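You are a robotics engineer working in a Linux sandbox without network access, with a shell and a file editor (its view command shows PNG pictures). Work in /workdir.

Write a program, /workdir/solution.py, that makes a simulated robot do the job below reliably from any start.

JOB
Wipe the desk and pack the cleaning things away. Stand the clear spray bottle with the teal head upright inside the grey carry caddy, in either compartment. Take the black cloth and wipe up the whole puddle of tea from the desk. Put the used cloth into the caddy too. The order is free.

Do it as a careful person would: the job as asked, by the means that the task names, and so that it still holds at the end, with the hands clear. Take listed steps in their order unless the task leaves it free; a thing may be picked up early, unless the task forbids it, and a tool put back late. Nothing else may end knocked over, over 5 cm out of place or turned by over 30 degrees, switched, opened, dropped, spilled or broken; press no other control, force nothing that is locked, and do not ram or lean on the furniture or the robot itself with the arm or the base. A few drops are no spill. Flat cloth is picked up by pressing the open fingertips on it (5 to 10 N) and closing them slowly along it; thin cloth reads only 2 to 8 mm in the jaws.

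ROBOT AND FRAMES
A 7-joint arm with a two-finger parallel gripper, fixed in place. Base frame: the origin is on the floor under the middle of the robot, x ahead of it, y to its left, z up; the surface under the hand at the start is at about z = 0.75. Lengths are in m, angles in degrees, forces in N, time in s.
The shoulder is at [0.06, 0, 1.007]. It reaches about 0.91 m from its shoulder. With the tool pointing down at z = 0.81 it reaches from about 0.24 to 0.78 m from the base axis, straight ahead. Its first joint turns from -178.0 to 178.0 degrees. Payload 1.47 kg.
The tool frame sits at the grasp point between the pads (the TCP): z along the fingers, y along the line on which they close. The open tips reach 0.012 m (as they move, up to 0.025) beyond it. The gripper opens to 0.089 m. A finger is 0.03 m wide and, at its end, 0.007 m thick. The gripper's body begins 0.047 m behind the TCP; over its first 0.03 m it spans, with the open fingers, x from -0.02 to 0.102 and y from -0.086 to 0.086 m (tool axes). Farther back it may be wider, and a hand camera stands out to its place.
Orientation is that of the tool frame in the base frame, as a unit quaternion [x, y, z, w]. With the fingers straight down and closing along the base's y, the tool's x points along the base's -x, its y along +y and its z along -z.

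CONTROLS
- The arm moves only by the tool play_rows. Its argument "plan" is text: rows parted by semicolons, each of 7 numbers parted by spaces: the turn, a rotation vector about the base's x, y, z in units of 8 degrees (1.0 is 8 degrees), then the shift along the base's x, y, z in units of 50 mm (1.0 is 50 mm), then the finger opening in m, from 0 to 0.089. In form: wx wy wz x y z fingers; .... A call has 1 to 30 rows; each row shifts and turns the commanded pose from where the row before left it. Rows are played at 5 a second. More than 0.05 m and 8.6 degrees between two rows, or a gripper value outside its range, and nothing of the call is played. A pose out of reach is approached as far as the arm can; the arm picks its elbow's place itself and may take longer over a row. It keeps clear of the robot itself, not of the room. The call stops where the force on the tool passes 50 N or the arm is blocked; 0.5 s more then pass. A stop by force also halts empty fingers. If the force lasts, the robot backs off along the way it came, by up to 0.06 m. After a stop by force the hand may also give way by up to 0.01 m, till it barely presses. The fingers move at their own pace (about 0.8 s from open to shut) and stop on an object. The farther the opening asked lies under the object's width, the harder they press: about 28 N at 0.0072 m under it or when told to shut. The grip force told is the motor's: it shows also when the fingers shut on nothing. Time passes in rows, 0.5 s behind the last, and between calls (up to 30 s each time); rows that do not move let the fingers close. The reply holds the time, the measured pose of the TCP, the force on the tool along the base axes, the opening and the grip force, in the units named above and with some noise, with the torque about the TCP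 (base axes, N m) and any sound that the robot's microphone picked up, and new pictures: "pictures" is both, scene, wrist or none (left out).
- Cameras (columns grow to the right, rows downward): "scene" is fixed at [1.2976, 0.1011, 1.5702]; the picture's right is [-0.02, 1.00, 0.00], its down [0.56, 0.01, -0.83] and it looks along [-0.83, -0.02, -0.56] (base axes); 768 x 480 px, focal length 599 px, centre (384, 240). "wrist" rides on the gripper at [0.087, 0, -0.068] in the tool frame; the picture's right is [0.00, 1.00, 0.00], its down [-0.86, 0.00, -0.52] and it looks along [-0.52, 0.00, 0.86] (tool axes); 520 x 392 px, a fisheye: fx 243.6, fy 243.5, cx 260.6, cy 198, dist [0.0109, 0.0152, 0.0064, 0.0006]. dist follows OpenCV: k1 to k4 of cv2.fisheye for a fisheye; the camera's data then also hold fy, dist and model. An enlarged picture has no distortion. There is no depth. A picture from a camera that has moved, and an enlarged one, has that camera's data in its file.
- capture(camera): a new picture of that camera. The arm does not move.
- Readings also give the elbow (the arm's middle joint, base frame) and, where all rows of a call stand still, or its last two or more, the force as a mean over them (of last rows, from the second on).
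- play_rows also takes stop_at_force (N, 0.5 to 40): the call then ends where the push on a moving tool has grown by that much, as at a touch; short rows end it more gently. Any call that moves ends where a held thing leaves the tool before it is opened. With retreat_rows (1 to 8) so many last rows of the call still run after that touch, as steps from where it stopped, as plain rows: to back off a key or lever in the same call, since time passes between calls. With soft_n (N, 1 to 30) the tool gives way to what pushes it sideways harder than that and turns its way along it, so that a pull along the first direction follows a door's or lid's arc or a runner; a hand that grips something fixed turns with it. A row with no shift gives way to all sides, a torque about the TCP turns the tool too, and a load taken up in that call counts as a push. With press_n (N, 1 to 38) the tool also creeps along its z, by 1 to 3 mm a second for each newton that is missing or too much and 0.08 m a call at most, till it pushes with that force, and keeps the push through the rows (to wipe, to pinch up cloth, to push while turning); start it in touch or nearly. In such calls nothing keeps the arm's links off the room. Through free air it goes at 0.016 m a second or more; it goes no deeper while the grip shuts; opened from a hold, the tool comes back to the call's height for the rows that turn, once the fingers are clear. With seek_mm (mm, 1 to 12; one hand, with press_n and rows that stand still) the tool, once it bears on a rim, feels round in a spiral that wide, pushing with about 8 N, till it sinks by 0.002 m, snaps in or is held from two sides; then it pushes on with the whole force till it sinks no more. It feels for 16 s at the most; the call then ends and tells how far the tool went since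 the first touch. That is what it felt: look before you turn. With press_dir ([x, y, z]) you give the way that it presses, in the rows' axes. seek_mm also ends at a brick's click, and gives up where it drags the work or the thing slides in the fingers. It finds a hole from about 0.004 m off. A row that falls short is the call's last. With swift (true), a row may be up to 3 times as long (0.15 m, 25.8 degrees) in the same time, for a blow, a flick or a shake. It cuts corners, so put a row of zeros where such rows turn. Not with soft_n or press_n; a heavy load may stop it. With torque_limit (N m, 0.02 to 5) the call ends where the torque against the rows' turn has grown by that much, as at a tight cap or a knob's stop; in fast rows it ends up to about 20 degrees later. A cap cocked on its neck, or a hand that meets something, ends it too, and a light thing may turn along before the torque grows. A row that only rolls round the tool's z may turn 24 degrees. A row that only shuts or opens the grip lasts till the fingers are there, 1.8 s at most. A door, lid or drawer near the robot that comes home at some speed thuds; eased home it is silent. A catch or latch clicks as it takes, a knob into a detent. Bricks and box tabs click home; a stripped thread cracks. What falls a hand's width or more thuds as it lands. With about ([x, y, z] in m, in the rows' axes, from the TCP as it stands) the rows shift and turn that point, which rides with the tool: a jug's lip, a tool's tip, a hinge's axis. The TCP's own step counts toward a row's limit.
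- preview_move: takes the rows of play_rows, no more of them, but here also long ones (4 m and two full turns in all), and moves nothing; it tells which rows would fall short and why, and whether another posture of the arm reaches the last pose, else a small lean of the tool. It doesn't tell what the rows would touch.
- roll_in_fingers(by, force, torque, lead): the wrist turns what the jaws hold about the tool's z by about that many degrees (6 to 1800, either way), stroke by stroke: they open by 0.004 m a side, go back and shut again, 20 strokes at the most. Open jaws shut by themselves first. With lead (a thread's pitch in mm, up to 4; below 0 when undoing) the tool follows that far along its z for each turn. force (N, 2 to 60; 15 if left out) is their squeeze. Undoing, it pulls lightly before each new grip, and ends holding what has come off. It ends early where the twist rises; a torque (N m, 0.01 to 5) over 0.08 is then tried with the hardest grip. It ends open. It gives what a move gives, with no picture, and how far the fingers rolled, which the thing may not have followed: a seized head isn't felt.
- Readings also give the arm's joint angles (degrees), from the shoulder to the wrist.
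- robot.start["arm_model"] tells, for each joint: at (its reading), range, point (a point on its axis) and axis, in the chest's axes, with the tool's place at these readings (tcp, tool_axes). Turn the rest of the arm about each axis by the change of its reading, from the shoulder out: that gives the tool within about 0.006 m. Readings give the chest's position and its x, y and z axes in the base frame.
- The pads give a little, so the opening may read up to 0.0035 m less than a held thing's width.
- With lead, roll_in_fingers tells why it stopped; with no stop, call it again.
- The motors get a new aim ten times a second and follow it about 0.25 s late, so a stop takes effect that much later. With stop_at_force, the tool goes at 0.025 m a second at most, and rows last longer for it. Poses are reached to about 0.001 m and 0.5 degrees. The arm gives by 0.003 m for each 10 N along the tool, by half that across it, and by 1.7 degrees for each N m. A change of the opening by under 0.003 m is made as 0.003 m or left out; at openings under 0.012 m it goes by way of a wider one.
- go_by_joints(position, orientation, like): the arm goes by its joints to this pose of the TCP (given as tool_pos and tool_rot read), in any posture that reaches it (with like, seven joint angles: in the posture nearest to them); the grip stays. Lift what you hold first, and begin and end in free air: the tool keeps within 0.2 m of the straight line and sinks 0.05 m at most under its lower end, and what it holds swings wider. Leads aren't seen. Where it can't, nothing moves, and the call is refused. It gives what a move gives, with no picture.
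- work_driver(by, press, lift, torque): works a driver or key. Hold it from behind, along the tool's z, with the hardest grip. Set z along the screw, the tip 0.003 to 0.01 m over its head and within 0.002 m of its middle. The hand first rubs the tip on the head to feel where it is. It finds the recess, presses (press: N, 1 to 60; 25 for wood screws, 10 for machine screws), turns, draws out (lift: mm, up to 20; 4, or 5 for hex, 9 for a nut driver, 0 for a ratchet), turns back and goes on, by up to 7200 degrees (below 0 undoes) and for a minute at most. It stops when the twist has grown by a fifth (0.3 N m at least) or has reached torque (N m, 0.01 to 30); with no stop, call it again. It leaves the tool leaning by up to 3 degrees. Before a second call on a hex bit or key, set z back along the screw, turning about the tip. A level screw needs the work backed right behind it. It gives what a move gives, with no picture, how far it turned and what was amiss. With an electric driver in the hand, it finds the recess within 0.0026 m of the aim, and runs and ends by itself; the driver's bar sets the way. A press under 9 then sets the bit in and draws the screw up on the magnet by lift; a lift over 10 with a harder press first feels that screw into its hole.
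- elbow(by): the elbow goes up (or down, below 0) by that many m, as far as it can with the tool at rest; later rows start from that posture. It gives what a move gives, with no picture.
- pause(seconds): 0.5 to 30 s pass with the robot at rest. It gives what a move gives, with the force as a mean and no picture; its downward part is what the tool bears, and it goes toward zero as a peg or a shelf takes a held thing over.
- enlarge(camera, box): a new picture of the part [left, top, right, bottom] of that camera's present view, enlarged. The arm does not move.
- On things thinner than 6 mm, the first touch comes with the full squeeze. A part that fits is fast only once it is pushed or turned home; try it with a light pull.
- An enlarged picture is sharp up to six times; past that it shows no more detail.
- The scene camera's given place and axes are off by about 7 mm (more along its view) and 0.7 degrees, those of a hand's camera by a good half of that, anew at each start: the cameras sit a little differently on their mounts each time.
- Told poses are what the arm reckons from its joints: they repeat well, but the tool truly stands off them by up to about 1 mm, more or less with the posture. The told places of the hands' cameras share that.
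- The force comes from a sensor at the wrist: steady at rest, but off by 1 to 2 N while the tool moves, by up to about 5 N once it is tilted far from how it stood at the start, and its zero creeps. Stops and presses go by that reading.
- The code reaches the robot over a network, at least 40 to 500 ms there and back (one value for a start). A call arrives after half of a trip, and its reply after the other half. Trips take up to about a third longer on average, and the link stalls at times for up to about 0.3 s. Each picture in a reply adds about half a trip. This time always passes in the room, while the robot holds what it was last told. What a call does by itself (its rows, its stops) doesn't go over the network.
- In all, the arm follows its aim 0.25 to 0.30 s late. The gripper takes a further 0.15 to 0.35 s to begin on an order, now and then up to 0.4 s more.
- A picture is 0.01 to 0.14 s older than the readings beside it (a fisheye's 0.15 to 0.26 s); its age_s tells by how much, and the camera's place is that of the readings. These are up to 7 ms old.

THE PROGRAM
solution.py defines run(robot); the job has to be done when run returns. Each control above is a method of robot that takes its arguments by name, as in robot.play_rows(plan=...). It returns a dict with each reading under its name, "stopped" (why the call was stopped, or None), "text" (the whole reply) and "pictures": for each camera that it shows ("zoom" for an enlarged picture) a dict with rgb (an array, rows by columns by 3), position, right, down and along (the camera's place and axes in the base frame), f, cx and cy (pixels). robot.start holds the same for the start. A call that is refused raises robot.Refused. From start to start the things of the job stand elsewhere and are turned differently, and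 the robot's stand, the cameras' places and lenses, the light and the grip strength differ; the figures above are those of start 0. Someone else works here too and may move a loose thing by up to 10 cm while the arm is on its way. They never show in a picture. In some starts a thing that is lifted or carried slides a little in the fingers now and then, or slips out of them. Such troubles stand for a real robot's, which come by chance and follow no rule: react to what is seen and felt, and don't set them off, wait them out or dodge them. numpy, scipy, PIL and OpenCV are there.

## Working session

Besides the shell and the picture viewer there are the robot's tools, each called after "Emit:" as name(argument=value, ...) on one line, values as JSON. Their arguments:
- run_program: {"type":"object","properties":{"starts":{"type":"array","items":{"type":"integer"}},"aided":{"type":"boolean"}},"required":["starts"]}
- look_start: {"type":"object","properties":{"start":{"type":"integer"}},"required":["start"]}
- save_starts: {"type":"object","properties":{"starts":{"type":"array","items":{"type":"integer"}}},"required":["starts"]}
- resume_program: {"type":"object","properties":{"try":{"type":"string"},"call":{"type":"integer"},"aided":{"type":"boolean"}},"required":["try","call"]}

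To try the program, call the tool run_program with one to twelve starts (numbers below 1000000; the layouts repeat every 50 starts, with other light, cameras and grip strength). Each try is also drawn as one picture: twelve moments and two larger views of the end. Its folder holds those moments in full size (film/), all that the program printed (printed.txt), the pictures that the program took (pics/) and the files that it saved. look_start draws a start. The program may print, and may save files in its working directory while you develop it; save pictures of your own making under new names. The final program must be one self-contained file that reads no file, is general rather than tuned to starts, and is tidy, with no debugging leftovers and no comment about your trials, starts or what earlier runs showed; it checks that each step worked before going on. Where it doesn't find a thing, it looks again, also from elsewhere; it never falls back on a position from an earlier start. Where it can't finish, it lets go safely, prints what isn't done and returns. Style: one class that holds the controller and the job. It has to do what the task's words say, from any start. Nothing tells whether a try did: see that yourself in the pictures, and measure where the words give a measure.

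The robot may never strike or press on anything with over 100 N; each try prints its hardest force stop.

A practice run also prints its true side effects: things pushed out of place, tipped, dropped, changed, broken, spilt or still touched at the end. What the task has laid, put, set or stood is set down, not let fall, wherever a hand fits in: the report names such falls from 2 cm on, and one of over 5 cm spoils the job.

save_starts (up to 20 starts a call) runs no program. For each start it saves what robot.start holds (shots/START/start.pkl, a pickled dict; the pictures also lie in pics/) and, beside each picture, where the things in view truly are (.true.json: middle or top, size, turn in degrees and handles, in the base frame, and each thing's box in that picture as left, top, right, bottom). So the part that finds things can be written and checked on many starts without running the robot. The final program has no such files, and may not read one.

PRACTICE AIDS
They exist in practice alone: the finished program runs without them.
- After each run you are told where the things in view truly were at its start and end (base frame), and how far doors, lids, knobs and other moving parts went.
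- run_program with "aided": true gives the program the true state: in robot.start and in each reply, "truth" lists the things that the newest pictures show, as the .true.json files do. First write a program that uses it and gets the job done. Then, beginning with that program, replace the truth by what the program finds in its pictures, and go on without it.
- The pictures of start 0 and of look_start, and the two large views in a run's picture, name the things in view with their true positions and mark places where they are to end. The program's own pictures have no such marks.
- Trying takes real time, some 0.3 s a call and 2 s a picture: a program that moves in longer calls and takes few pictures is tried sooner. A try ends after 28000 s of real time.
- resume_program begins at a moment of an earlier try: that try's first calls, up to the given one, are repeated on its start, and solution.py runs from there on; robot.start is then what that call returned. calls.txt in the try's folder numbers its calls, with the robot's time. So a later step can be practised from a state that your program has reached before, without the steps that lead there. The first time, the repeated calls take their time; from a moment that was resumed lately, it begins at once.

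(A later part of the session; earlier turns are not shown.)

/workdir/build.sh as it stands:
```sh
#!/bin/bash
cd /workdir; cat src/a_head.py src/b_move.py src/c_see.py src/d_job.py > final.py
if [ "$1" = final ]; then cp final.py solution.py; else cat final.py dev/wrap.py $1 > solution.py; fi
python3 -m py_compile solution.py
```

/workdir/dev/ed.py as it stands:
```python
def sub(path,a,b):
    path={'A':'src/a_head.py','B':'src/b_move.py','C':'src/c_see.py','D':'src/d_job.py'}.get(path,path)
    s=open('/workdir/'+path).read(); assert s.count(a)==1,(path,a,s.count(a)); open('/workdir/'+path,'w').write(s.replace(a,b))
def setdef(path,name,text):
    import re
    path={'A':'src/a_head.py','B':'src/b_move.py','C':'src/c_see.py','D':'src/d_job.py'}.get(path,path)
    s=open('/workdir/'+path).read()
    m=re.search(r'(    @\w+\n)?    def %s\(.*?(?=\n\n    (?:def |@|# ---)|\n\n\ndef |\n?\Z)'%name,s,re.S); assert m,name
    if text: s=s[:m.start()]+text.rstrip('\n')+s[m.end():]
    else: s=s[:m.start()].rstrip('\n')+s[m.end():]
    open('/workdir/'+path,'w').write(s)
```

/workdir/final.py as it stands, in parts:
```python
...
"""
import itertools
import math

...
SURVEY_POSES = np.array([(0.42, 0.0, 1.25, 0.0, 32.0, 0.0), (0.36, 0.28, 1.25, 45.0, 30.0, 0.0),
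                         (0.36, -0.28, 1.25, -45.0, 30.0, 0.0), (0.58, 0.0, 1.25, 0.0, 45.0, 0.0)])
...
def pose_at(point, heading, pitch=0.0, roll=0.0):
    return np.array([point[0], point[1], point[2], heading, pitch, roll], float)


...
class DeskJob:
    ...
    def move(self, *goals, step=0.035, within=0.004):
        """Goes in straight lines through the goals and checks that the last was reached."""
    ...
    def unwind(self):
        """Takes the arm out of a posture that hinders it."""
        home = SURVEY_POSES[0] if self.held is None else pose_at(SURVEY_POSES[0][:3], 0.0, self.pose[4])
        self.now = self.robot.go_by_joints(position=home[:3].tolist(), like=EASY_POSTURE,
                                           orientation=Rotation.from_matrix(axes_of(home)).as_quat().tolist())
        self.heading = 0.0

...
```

```bash
cd /workdir && cut -c1-230 runs/044_start524/trace.txt | sed -n 25,75p; ls runs/044_start524 runs/044_start524/film; cat dev/logv.py | head -30
```

```text
71.3 wipe_up/tea_left/travel/move  0.444 -0.317 1.060 -16 10 -0 F [0.0, 0.6, -0.4] o 0.0032 19.9 T [-0.08, 0.0, -0.03] q [59, -48, -71, 105, -46, 83, 9] elz 1.22  
  pic 3 wipe_up/tea_left/look
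    tea_left None
76.7 pack_cloth/lower_cloth/find_caddy/search/travel/move  0.682 0.172 1.202 37 23 0 F [-0.2, -0.1, -0.7] o 0.0032 19.9 T [-0.04, -0.04, -0.06] q [155, -41, -101, 52, -41, 88, -5] elz 1.22  
  pic 4 pack_cloth/lower_cloth/find_caddy/search/look
    see_caddy [0.599, 0.417, 93.475]
81.5 pack_cloth/lower_cloth/go_over_caddy/approach/travel/move  0.522 0.413 1.350 94 25 -35 F [-0.9, -0.3, -0.7] o 0.0032 19.9 T [0.01, -0.1, -0.11] q [172, -29, -90, 56, -51, 79, -33] elz 1.26  
83.2 pack_cloth/lower_cloth/go_over_caddy/approach/lead_in/move  0.521 0.411 1.306 93 19 -29 F [-0.6, -0.2, -0.3] o 0.0032 20.0 T [-0.03, -0.09, -0.1] q [176, -31, -94, 56, -50, 85, -33] elz 1.26  
84.3 pack_cloth/lower_cloth/go_over_caddy/approach/lead_in/move  0.522 0.411 1.296 93 18 -28 F [-1.0, -0.5, -0.5] o 0.0032 18.9 T [0.02, -0.14, -0.09] q [175, -33, -90, 57, -54, 87, -32] elz 1.25  
85.3 recover  0.522 0.410 1.296 93 19 -28 F [-0.9, -0.2, -0.7] o 0.0032 20.4 T [-0.02, -0.13, -0.11] q [175, -33, -90, 57, -53, 87, -32] elz 1.25  
89.7 recover/unwind {'position': [0.42, 0.0, 1.25], 'like': [0.0, -41.0, 0.0, 117.0, 0.0, 72.0, 0.0], 'orientation': [0.9868283556999022, 0.0, 0.16177081438450863, 0.0]} 0.420 0.000 1.250 0 18 -0 F [-0.4, -0.2, 0.1] o 0.0032 20.0 
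90.8 recover/rise/move  0.420 0.000 1.250 0 18 -0 F [-0.2, 0.2, 0.1] o 0.0032 19.8 T [-0.06, -0.01, 0.01] q [0, -29, 0, 102, 0, 88, 0] elz 1.29  
    recover None
94.3 pack_cloth/lower_cloth/find_caddy/search/travel/move  0.672 0.169 1.202 38 23 -0 F [-0.7, 0.3, -0.2] o 0.0032 20.0 T [-0.1, -0.1, -0.1] q [8, 20, 5, 59, 8, 79, -25] elz 1.26  
  pic 5 pack_cloth/lower_cloth/find_caddy/search/look
    see_caddy [0.601, 0.417, 94.134]
99.0 pack_cloth/lower_cloth/go_over_caddy/approach/travel/move  0.524 0.412 1.351 94 24 -35 F [-0.7, 0.0, -0.1] o 0.0032 20.1 T [-0.06, -0.05, -0.14] q [28, 11, 19, 58, -8, 69, -49] elz 1.28  
104.1 pack_cloth/lower_cloth/go_over_caddy/approach/lead_in/move  0.524 0.412 1.140 94 -0 -10 F [-0.8, 0.1, 0.0] o 0.0032 19.5 T [-0.01, -0.13, -0.03] q [35, 30, 17, 50, -16, 94, -47] elz 1.24  
105.7 pack_cloth/lower_cloth/go_over_caddy/approach/move  0.524 0.411 1.100 94 0 -10 F [-0.4, 0.1, -0.1] o 0.0032 20.1 T [-0.02, -0.09, -0.03] q [32, 25, 17, 65, -14, 84, -46] elz 1.25  
  pic 6 pack_cloth/lower_cloth/go_over_caddy/caddy_stayed/look
    see_caddy [0.607, 0.402, 94.709]
111.1 pack_cloth/lower_cloth/lead_in/move  0.530 0.395 0.990 95 0 -10 F [-0.8, 0.3, 0.0] o 0.0032 19.4 T [-0.04, -0.13, -0.03] q [28, 22, 17, 88, -14, 64, -45] elz 1.26  
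117.1 pack_cloth/lower_cloth/feel {'stop_at_force': 6.0} 0.531 0.396 0.860 95 0 -10 F [-0.2, 0.6, 0.2] o 0.0032 19.9 T [-0.1, -0.06, -0.05] q [29, 29, 15, 98, -19, 46, -41] elz 1.24  
119.9 pack_cloth/lower_cloth/let_go/set_grip  0.531 0.396 0.860 95 0 -10 F [0.0, 0.6, 0.3] o 0.0232 0.2 T [-0.12, 0.0, -0.03] q [29, 29, 15, 99, -19, 46, -41] elz 1.24  
122.9 pack_cloth/lower_cloth/rise/move  0.531 0.396 1.051 95 0 -10 F [-0.7, 0.1, -0.1] o 0.0232 0.1 T [-0.03, -0.11, -0.01] q [28, 22, 18, 78, -13, 74, -47] elz 1.26  
125.4 pack_cloth/lower_cloth/set_grip  0.531 0.396 1.050 95 0 -10 F [-1.0, 0.5, 0.1] o 0.0888 0.0 T [-0.09, -0.16, -0.03] q [28, 22, 18, 78, -13, 74, -47] elz 1.26  
128.0 pack_cloth/cloth_packed/look_into_caddy/find_caddy/search/travel/move  0.559 0.367 1.206 36 20 -0 F [-1.1, 0.4, 0.6] o 0.0888 0.0 T [-0.1, -0.14, -0.08] q [29, 19, 11, 60, -5, 82, 2] elz 1.27  
  pic 7 pack_cloth/cloth_packed/look_into_caddy/find_caddy/search/look
    see_caddy [0.604, 0.405, 93.98]
  pic 8 pack_cloth/cloth_packed/look_into_caddy/look
    see_packed_cloth {-1: 0.0, 1: 0.0119}
    see_draped_cloth 0
130.8 pack_bottle/bottle_packed/look_into_caddy/find_caddy/search/travel/move  0.557 0.370 1.206 37 20 -0 F [-0.9, 0.7, -0.2] o 0.0888 0.0 T [-0.12, -0.16, -0.09] q [29, 19, 11, 60, -5, 82, 2] elz 1.27  
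  pic 9 pack_bottle/bottle_packed/look_into_caddy/find_caddy/search/look
    see_caddy [0.604, 0.406, 93.944]
  pic 10 pack_bottle/bottle_packed/look_into_caddy/look
    see_packed_cloth {-1: 0.0, 1: 0.012}
135.3 pack_bottle/bottle_packed/find_bottle/search/travel/move  0.597 0.014 1.191 2 39 0 F [-0.4, -0.2, 0.7] o 0.0888 0.1 T [-0.01, 0.01, -0.02] q [8, -16, -6, 113, -2, 43, 1] elz 1.30  
  pic 11 pack_bottle/bottle_packed/find_bottle/search/look
    see_standing_bottle [0.813, 0.021, 0.75] -70 fit 0.88
    see_lying_bottle None
137.8 pack_bottle/pick_bottle/set_grip  0.597 0.015 1.191 2 39 0 F [-0.3, -0.3, 0.6] o 0.0888 0.1 T [0.01, 0.01, -0.01] q [8, -15, -6, 113, -2, 43, 1] elz 1.30  
140.5 pack_bottle/pick_bottle/travel/move  0.771 0.087 1.065 -58 45 0 F [-0.9, -0.6, 1.0] o 0.0888 0.1 T [0.2, -0.04, 0.12] q [18, 43, 3, 52, -47, 78, 85] elz 1.19  
  pic 12 pack_bottle/pick_bottle/confirm_bottle/look
    see_standing_bottle [0.815, 0.021, 0.75] -70 fit 0.84
143.0 pack_bottle/pick_bottle/move  0.792 0.057 1.028 -58 45 -0 F [-0.2, -0.5, 0.7] o 0.0888 0.2 T [0.16, 0.03, 0.04] q [15, 46, 2, 53, -47, 73, 86] elz 1.17  
  pic 13 pack_bottle/pick_bottle/confirm_bottle/look
    see_standing_bottle [0.814, 0.021, 0.75] -71 fit 0.93
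145.4 pack_bottle/pick_bottle/move  0.813 0.021 0.985 -59 45 -0 F [-0.1, 0.2, 0.8] o 0.0888 0.0 T [0.12, 0.04, 0.01] q [12, 51, 1, 51, -47, 69, 86] elz 1.15  
  pic 14 pack_bottle/pick_bottle/confirm_bottle/look
    see_standing_bottle [0.813, 0.022, 0.75] -71 fit 0.98
runs/044_start524:
calls.txt
film
film.png
log.pkl
pics
printed.txt
solution.py
trace.txt

runs/044_start524/film:
00_0s.png
01_13s.png
02_34s.png
03_56s.png
04_69s.png
05_83s.png
06_99s.png
07_117s.png
08_132s.png
09_161s.png
10_180s.png
11_187s.png
import sys; sys.path.insert(0,'/workdir/dev')
from util import *
# usage: logv.py height cols run[:i,j,k] ...
H=int(sys.argv[1]); cols=int(sys.argv[2]); ims=[];lb=[]
for a in sys.argv[3:]:
    r,_,sel=a.partition(':'); L=pickle.load(open('/workdir/runs/'+r+'/log.pkl','rb'))
    idx=range(len(L)) if not sel else ([int(x) for x in sel.split(',')] if sel[0] in '-0123456789' else [i for i,(t,l) in enumerate(L) if sel in t])
    for i in idx:
        t,l=L[i]
        for k,c in l['pictures'].items():
            im=bgr(c); s=min(H/im.shape[0],H*1.33/im.shape[1]); ims.append(cv2.resize(im,None,fx=s,fy=s,interpolation=cv2.INTER_AREA)); lb.append('%s:%d %s'%(r.split('start')[1],i,t.split('/')[0]))
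mont(ims,'/workdir/v/a.png',cols,1,lb)
```

View /workdir/runs/044_start524/film.png

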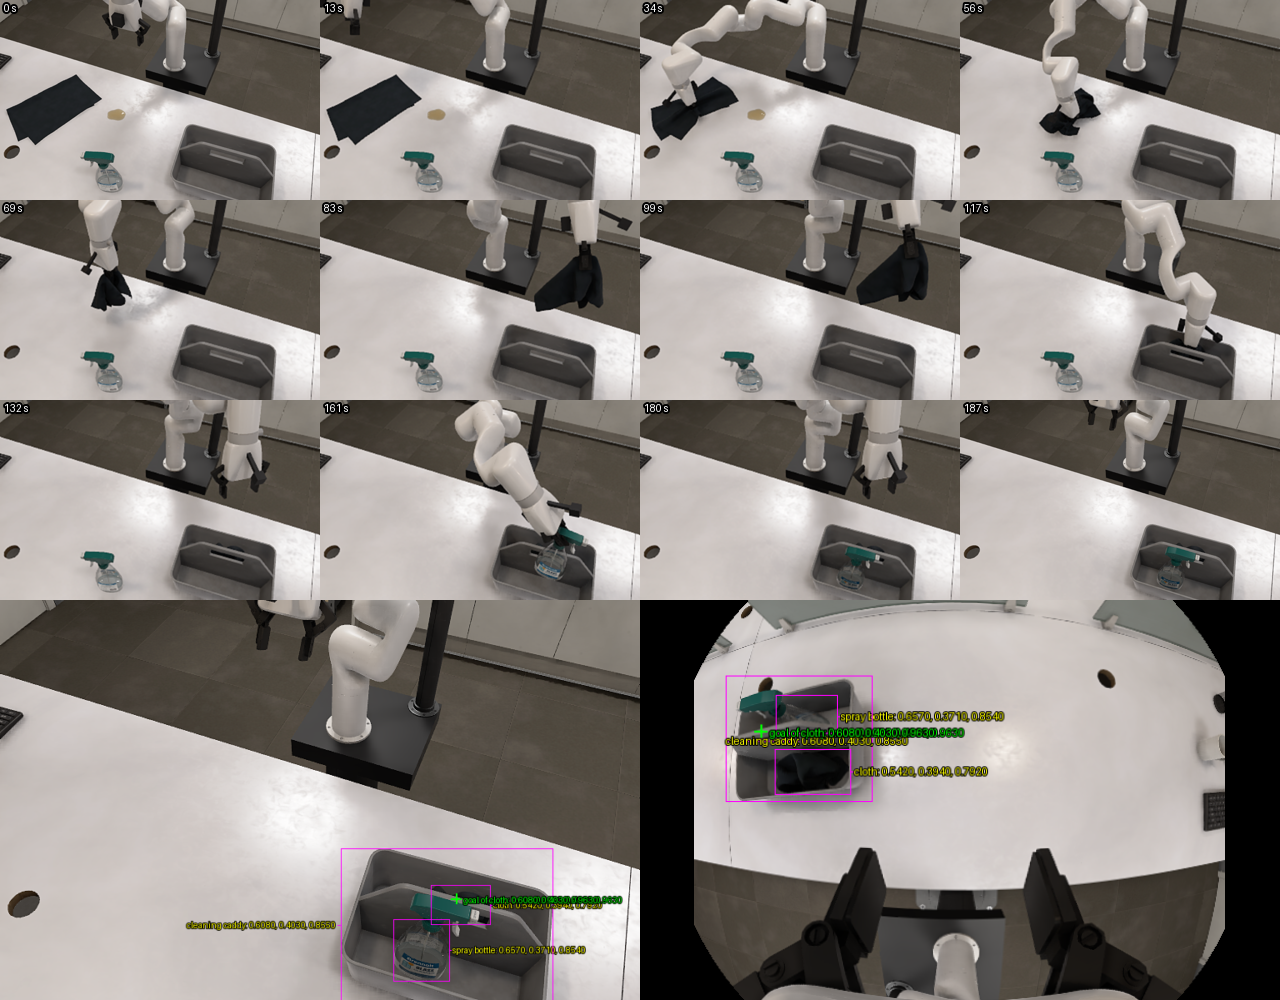

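```bash
cd /workdir && grep -l "fell short" runs/*/printed.txt | tr '\n' ' '; echo; ls runs | wc -l
cat > dev/ends.py <<'E'
import sys,glob,cv2,numpy as np
ims=[]
for r in sorted(glob.glob('/workdir/runs/%s_*'%sys.argv[1])):
    f=sorted(glob.glob(r+'/film/*.png'))
    im=cv2.imread(f[-1]); im=cv2.resize(im,(512,320),interpolation=cv2.INTER_AREA)
    cv2.putText(im,r.split('start')[1],(5,20),0,0.7,(0,255,255),2); ims.append(im)
while len(ims)%3: ims.append(np.zeros_like(ims[0]))
cv2.imwrite('/workdir/v/ends.png',np.vstack([np.hstack(ims[i:i+3]) for i in range(0,len(ims),3)]))
E
python3 dev/ends.py 044
python3 - <<'E'
import glob,re
for f in sorted(glob.glob('/workdir/runs/04[14]_*/trace.txt')):
    qs=[[int(x) for x in m.split(',')] for m in re.findall(r' q \[([^\]]*)\]',open(f).read())]
    import numpy as np
    q=np.array(qs)
    print(f.split('/')[-2], q[0], 'min',q.min(0),'max',q.max(0))
E
```

```text
runs/007_start8/printed.txt runs/009_start2/printed.txt runs/009_start9/printed.txt runs/010_start15/printed.txt runs/010_start59/printed.txt runs/010_start61/printed.txt runs/010_start62/printed.txt runs/019_start157/printed.txt runs/025_start153/printed.txt runs/038_start157/printed.txt runs/040_start153/printed.txt runs/044_start524/printed.txt 
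165
041_start401 [ 66 -20 -45  81 -16 113  16] min [  56  -95 -120   43 -114   50   -7] max [175 -15 -24 132 -16 115  89]
041_start403 [ 11 -12  -8  82  -2 110   2] min [-19 -64 -36  34 -50   2 -42] max [ 37  53  43 146  24 110  98]
041_start404 [ 67 -21 -46  81 -17 113  17] min [  27  -67 -116   25  -76   43  -40] max [176  61   8 142  23 113 120]
041_start406 [-58 -19  42  82  13 112 -13] min [-58 -42  -4  45 -57  20 -27] max [ 36  51  84 134  32 112  85]
041_start407 [-65 -21  45  81  16 113 -16] min [-65 -42  -4  39 -55  32 -73] max [ 26  51  55 134  29 113  85]
041_start409 [ -9 -12   7  81   2 111  -2] min [-148  -59  -24   39  -65   29  -50] max [ 34  76 168 150  23 119 102]
041_start410 [ -1 -12   0  81   0 111   0] min [-28 -52 -23  41 -51  25 -81] max [ 38  50  33 135  58 111  86]
041_start412 [ 24 -13 -18  82  -4 110   4] min [ -5 -70 -59  24 -27  10 -37] max [ 92  60   3 148  32 111  88]
041_start413 [ -6 -12   5  81   1 111  -1] min [-34 -53 -25  42 -62  27 -31] max [ 17  50  43 141  14 111  98]
041_start415 [  6 -12  -4  82  -1 110   1] min [-31 -77 -39  39 -56  30 -39] max [ 44  50  51 157  22 124 100]
041_start416 [ 11 -12  -9  82  -2 111   2] min [-19 -41 -43  25 -46  22 -84] max [ 49  58  37 144  34 111  97]
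041_start418 [  9 -12  -7  82  -2 110   2] min [-34 -42 -33  27 -48  28 -76] max [ 37  57  56 144  52 110  97]
044_start501 [ 10 -12  -8  81  -2 111   2] min [-24 -56 -38  40 -42  28 -85] max [ 40  52  21 138  62 111  84]
044_start503 [ 10 -12  -8  81  -2 111   2] min [-18 -65 -34  21 -51   3 -37] max [ 47  60  29 146  24 111  97]
044_start506 [ 35 -14 -27  82  -7 111   7] min [ -4 -44 -65  45 -23  24 -59] max [ 73  55  12 134  40 111  71]
044_start510 [ -6 -12   5  82   1 110  -1] min [-30 -52 -26  42 -51  25 -80] max [ 38  50  32 135  59 110  87]
044_start513 [ 21 -13 -16  82  -4 111   4] min [-24 -54 -54  48 -61  27 -35] max [ 44  53  14 141  35 111  95]
044_start516 [-71 -23  48  81  18 114 -18] min [-71 -43 -14  32 -66  28 -80] max [ 34  55  59 143  34 114 101]
044_start519 [ 38 -14 -29  81  -7 111   7] min [ -5 -63 -76  24 -28  30 -93] max [ 87  60  -4 143  51 111  90]
044_start521 [-73 -24  48  80  20 114 -19] min [-141  -80  -26   46  -18   12 -122] max [ 24  47 120 156 102 130  77]
044_start524 [ 66 -21 -45  81 -16 113  16] min [ -17  -72 -119   38  -61   43  -73] max [176  51  55 127  23 113  86]
044_start527 [ 15 -12 -12  82  -3 110   3] min [-20 -41 -41  39 -51  32 -29] max [ 56  53  12 134  28 110  95]
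044_start529 [  5 -12  -4  81  -1 111   1] min [-31 -49 -31  42 -62  32 -44] max [ 44  57  37 135  28 111  97]
044_start531 [ 68 -22 -46  81 -17 114  17] min [  35  -65 -115   37  -63   34  -38] max [156  56 -20 140  26 114  83]
```

View /workdir/v/ends.png

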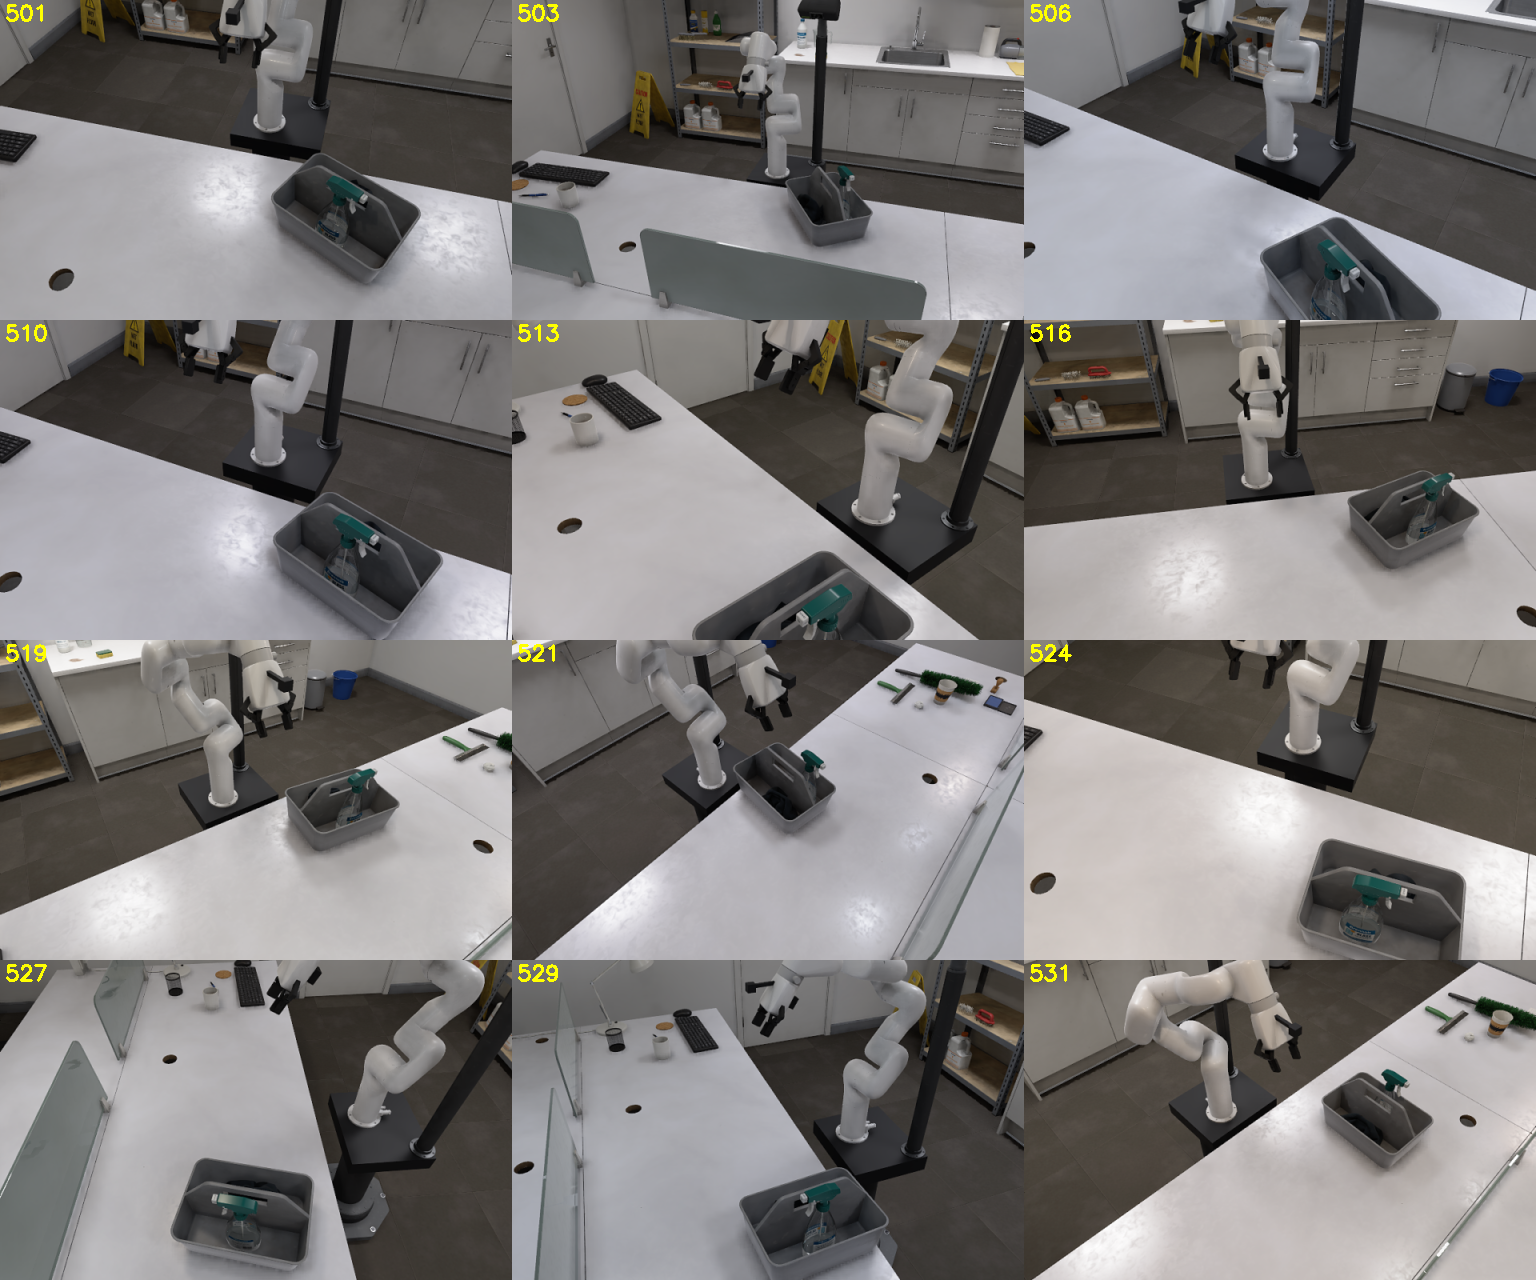

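```bash
cd /workdir && for d in $(ls runs | awk -F_ '{print $1}' | uniq); do r=$(ls -d runs/${d}_* | head -1); echo "== $r: $(grep -n -A4 'def survey' $r/solution.py | grep -E 'move|unwind|joints' | tr -s ' ' | tr '\n' '|' | cut -c1-200)"; done | awk '{k=$0; sub(/^== [^ ]* /,"",k); gsub(/[0-9]+-/,"",k); if(k!=p) print; p=k}'; grep -l "go_by_joints" runs/*/calls.txt | tr '\n' ' '; echo; grep -h "go_by_joints" runs/00*/calls.txt | head; grep -h -i "refus" runs/*/printed.txt runs/*/trace.txt | sort | uniq -c | head
```

```text
== runs/007_start8: 567- self.move(pose_at(SURVEY_POSES[0][:3], 0.0), step=0.04)|568- self.move(SURVEY_POSES[0])|
runs/003_start0/calls.txt runs/004_start0/calls.txt runs/019_start157/calls.txt runs/025_start153/calls.txt runs/038_start157/calls.txt runs/040_start153/calls.txt runs/044_start524/calls.txt 
1 3.2 s go_by_joints
1 3.2 s go_by_joints
      3 Refused: it found no way there; nothing movedgrep: runs/002_start4/solution.py: No such file or directory
```

```bash
cd /workdir && grep -l -i "found no way" runs/*/printed.txt runs/*/trace.txt; for r in runs/003_start0 runs/004_start0; do echo == $r; head -20 $r/printed.txt | cut -c1-200; grep -n -B3 -A3 go_by_joints $r/solution.py | head -40; done; ls -d runs/00[1-6]*
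```

```text
runs/005_start14/printed.txt
runs/005_start17/printed.txt
runs/005_start6/printed.txt
== runs/003_start0
[{'name': 'spray bottle', 'centre': [0.764, 0.119, 0.85], 'size': [0.101, 0.06, 0.2], 'yaw': -71.0, 'tilt': 0, 'foot_top_z': [0.75, 0.95]}, {'name': 'cleaning caddy', 'centre': [0.606, 0.389, 0.855], 
joints t 3.2 p [0.4503, -0.0, 1.2201] F [0.7, 0.2, -0.3] T [-0.02, 0.07, -0.01] o 0.0888 0.1 q [26.2, -29.5, -16.8, 107.5, -11.7, 81.1, 9.9] None
t: 3.2
tool_pos: [0.4503, -0.0, 1.2201]
tool_rot: [0.985, 0.0, 0.174, 0.0]
ft_force: [0.7, 0.2, -0.3]
torque: [-0.02, 0.07, -0.01]
opening: 0.0888
grasp_force: 0.1
joint angles: [26.2, -29.5, -16.8, 107.5, -11.7, 81.1, 9.9]
elbow: [-0.023, -0.0581, 1.2869]
chest position: [0.0001, -0.0, 1.0071]
chest axes: [[1.0, 0.0, 0.0], [0.0, 1.0, 0.0], [0.0, 0.0, 1.0]]
taken
move t 6.1 p [0.5496, 0.0803, 1.0992] F [0.6, -0.1, -0.6] T [0.01, -0.06, 0.02] o 0.0888 0.0 q [-8.2, -21.8, 9.2, 155.3, -23.9, -26.0, 21.7] None
4.13 times; it has an f, cx and cy of its own
move t 9.0 p [0.5497, 0.0493, 0.9002] F [0.9, 0.3, -1.1] T [0.06, -0.15, 0.0] o 0.0888 0.1 q [-24.8, 47.2, 18.4, 147.2, -30.3, -94.2, -18.1] None
3.12 times; it has an f, cx and cy of its own
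move t 10.8 p [0.5689, 0.0515, 0.8926] F [0.6, 0.4, -1.0] T [0.05, -0.15, -0.04] o 0.0888 0.0 q [-27.7, 53.6, 22.6, 141.2, -32.0, -94.3, -22.3] stopped in row 3: the arm was blocked (forearm on someth
2.70 times; it has an f, cx and cy of its own
34-        s.show('move'); return s.last
35-    def joints(s,p,R,like=None):
36-        k={} if like is None else dict(like=list(map(float,like)))
37:        s.last=s.r.go_by_joints(position=list(map(float,p)),orientation=list(map(float,Rot.from_matrix(R).as_quat())),**k); s.show('joints')
38-    def snap(s,cam='wrist',tag=''):
39-        l=s.r.capture(camera=cam); s.log.append((tag,l)); pickle.dump(s.log,open('log.pkl','wb')); return l
40-    def zoom(s,cam,box,tag=''):
== runs/004_start0
joints t 3.2 p [0.4499, -0.0004, 1.2199] F [0.2, 0.0, 0.1] T [0.0, 0.04, 0.0] o 0.0888 0.1 q [26.2, -29.5, -16.7, 107.5, -11.9, 81.3, 10.1] None
move t 7.5 p [0.5214, -0.3341, 0.8007] F [0.5, 0.1, -0.6] T [-0.02, 0.08, 0.0] o 0.0888 0.1 q [-2.1, 38.0, -39.4, 102.4, 30.4, 50.6, -33.5] None
move t 10.2 p [0.5218, -0.3353, 0.7639] F [0.4, 0.0, 1.3] T [-0.02, 0.07, -0.01] o 0.0888 0.4 q [-4.3, 41.8, -36.4, 102.4, 32.8, 46.7, -35.0] stopped in row 2: the force on the tool changed by as much
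press t 11.7 p [0.5223, -0.3355, 0.7636] F [-0.4, 0.1, 6.7] T [0.07, 0.02, 0.0] o 0.0892 0.5 q [-4.4, 41.8, -36.2, 102.4, 33.0, 46.5, -35.1] None
pinch t 22.2 p [0.5231, -0.3354, 0.7764] F [0.9, -0.1, 6.9] T [0.0, 0.04, -0.02] o 0.0072 11.5 q [-3.8, 40.4, -37.0, 102.5, 31.9, 47.5, -34.1] None
pinched [{'name': 'spray bottle', 'centre': [0.764, 0.119, 0.85], 'size': [0.101, 0.06, 0.2], 'yaw': -71.0, 'tilt': 0, 'foot_top_z': [0.75, 0.95]}, {'name': 'cleaning caddy', 'centre': [0.606, 0.389, 
move t 26.6 p [0.5212, -0.3348, 0.9222] F [0.0, 0.2, -1.1] T [-0.03, 0.01, 0.0] o 0.0072 11.7 q [-0.5, 27.3, -43.1, 96.1, 20.7, 64.7, -27.4] None
lift1 [{'name': 'spray bottle', 'centre': [0.764, 0.119, 0.85], 'size': [0.101, 0.06, 0.2], 'yaw': -71.0, 'tilt': 0, 'foot_top_z': [0.75, 0.95]}, {'name': 'cleaning caddy', 'centre': [0.606, 0.389, 0.
move t 31.2 p [0.5209, -0.3355, 1.1712] F [0.7, 0.2, -0.4] T [-0.04, 0.12, 0.0] o 0.0072 11.0 q [-19.3, 35.3, -41.2, 37.9, 24.7, 112.2, -23.0] None
lift2 [{'name': 'spray bottle', 'centre': [0.764, 0.119, 0.85], 'size': [0.101, 0.06, 0.2], 'yaw': -71.0, 'tilt': 0, 'foot_top_z': [0.75, 0.95]}, {'name': 'cleaning caddy', 'centre': [0.606, 0.389, 0.
move t 36.7 p [0.4492, -0.0343, 1.171] F [0.4, 0.1, -0.6] T [-0.02, 0.05, -0.01] o 0.0072 10.9 q [26.3, -15.6, -25.2, 97.6, -6.5, 96.3, 23.2] None
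move t 41.1 p [0.449, -0.0346, 0.8201] F [0.2, 0.1, 0.4] T [-0.03, 0.02, 0.01] o 0.0072 11.5 q [25.5, -0.2, -30.6, 144.6, 0.1, 35.5, 16.8] None
low [{'name': 'spray bottle', 'centre': [0.764, 0.119, 0.85], 'size': [0.101, 0.06, 0.2], 'yaw': -71.0, 'tilt': 0, 'foot_top_z': [0.75, 0.95]}, {'name': 'cleaning caddy', 'centre': [0.606, 0.389, 0.85
move t 44.4 p [0.4497, -0.0356, 0.782] F [0.7, -0.4, 1.7] T [0.0, 0.02, 0.0] o 0.0072 11.2 q [24.6, 6.9, -29.0, 145.5, 7.4, 28.4, 11.3] stopped in row 2: the force on the tool changed by as much as wa
wiped t 51.1 p [0.4211, -0.0163, 0.7798] F [1.7, 1.2, 5.7] T [0.02, 0.0, 0.0] o 0.0072 11.9 q [26.7, 2.0, -29.0, 151.8, 3.0, 25.9, 17.0] None
t: 51.1
tool_pos: [0.4211, -0.0163, 0.7798]
tool_rot: [0.982, -0.191, 0.004, -0.003]
ft_force: [1.7, 1.2, 5.7]
torque: [0.02, 0.0, 0.0]
34-        s.show('move'); return s.last
35-    def joints(s,p,R,like=None):
36-        k={} if like is None else dict(like=list(map(float,like)))
37:        s.last=s.r.go_by_joints(position=list(map(float,p)),orientation=list(map(float,Rot.from_matrix(R).as_quat())),**k); s.show('joints')
38-    def snap(s,cam='wrist',tag=''):
39-        l=s.r.capture(camera=cam); s.log.append((tag,l)); pickle.dump(s.log,open('log.pkl','wb')); return l
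40-    def zoom(s,cam,box,tag=''):
runs/002_start4
runs/003_start0
runs/004_start0
runs/005_start14
runs/005_start17
runs/005_start6
runs/006_start14
runs/006_start17
runs/006_start6
```

```bash
cd /workdir && cp -r src src_v3 && python3 - <<'E'
import glob,re,numpy as np
seen={}
for f in sorted(glob.glob('/workdir/runs/*/trace.txt')):
    t=open(f).read()
    if 'survey' not in t[:300]: continue
    qs=[[int(x) for x in m.split(',')] for m in re.findall(r' q \[([^\]]*)\]',t)]
    if not qs: continue
    q=np.array(qs); seen[int(f.split('/')[-2].split('start')[1])]=(q[0].tolist(),int(np.abs(q[:,0]).max()))
for k,v in sorted(seen.items(),key=lambda kv:-abs(kv[1][0][0]))[:26]: print(k,v)
print(len(seen), np.histogram([abs(v[0][0]) for v in seen.values()],[0,15,30,45,60,90,180]))
E
cd dev && python3 - <<'E'
from ed import *
sub('A',"import itertools\n","import contextlib\nimport itertools\n")
E
grep -n "def survey" -A4 ../src/*.py
```

```text
521 ([-73, -24, 48, 80, 20, 114, -19], 141)
516 ([-71, -23, 48, 81, 18, 114, -18], 71)
257 ([-70, -22, 48, 80, 18, 114, -17], 70)
531 ([68, -22, -46, 81, -17, 114, 17], 156)
404 ([67, -21, -46, 81, -17, 113, 17], 176)
401 ([66, -20, -45, 81, -16, 113, 16], 175)
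524 ([66, -21, -45, 81, -16, 113, 16], 176)
407 ([-65, -21, 45, 81, 16, 113, -16], 65)
20013 ([-64, -20, 44, 81, 15, 113, -15], 64)
157 ([-64, -20, 45, 81, 15, 113, -15], 150)
221 ([63, -19, -44, 81, -14, 113, 14], 116)
750017 ([-59, -19, 42, 81, 13, 112, -13], 59)
215 ([-59, -18, 42, 81, 13, 112, -13], 59)
10 ([58, -18, -42, 81, -13, 112, 12], 118)
29 ([58, -18, -42, 81, -13, 112, 12], 116)
72 ([-58, -18, 41, 81, 13, 112, -13], 137)
406 ([-58, -19, 42, 82, 13, 112, -13], 58)
300 ([-57, -18, 41, 81, 12, 112, -12], 90)
207 ([55, -18, -40, 82, -12, 112, 12], 171)
8 ([-54, -17, 39, 81, 11, 112, -12], 135)
24 ([51, -16, -38, 81, -10, 112, 10], 120)
27 ([51, -16, -38, 81, -11, 112, 11], 117)
111 ([-46, -16, 34, 82, 9, 111, -10], 95)
314 ([-46, -15, 35, 81, 9, 112, -9], 46)
1 ([45, -15, -34, 81, -9, 112, 9], 120)
103 ([45, -16, -33, 82, -9, 111, 9], 111)
128 (array([62, 18, 19, 18, 11,  0]), array([  0,  15,  30,  45,  60,  90, 180]))
../src/d_job.py:66:    def survey(self):
../src/d_job.py-67-        """Turns the hand camera to the desk and notes where the things are."""
../src/d_job.py-68-        self.move(pose_at(SURVEY_POSES[0][:3], 0.0), step=0.04)
../src/d_job.py-69-        self.move(SURVEY_POSES[0])
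../src/d_job.py-70-        view = self.look()
```

```bash
cd /workdir/dev && python3 - <<'E'
from ed import *
sub('D','''        self.move(pose_at(SURVEY_POSES[0][:3], 0.0), step=0.04)
        self.move(SURVEY_POSES[0])
''','''        self.move(pose_at(SURVEY_POSES[0][:3], 0.0), step=0.04)
        with contextlib.suppress(self.robot.Refused):
            self.unwind()
        self.move(SURVEY_POSES[0])
''')
sub('B','"""Takes the arm out of a posture that hinders it."""','"""Takes the arm to a posture in which all joints are far from their limits."""')
E
cd .. && ./build.sh && diff -r src src_v3
```

```text
diff -r src/a_head.py src_v3/a_head.py
7d6
< import contextlib
diff -r src/b_move.py src_v3/b_move.py
83c83
<         """Takes the arm to a posture in which all joints are far from their limits."""
---
>         """Takes the arm out of a posture that hinders it."""
diff -r src/d_job.py src_v3/d_job.py
69,70d68
<         with contextlib.suppress(self.robot.Refused):
<             self.unwind()
```

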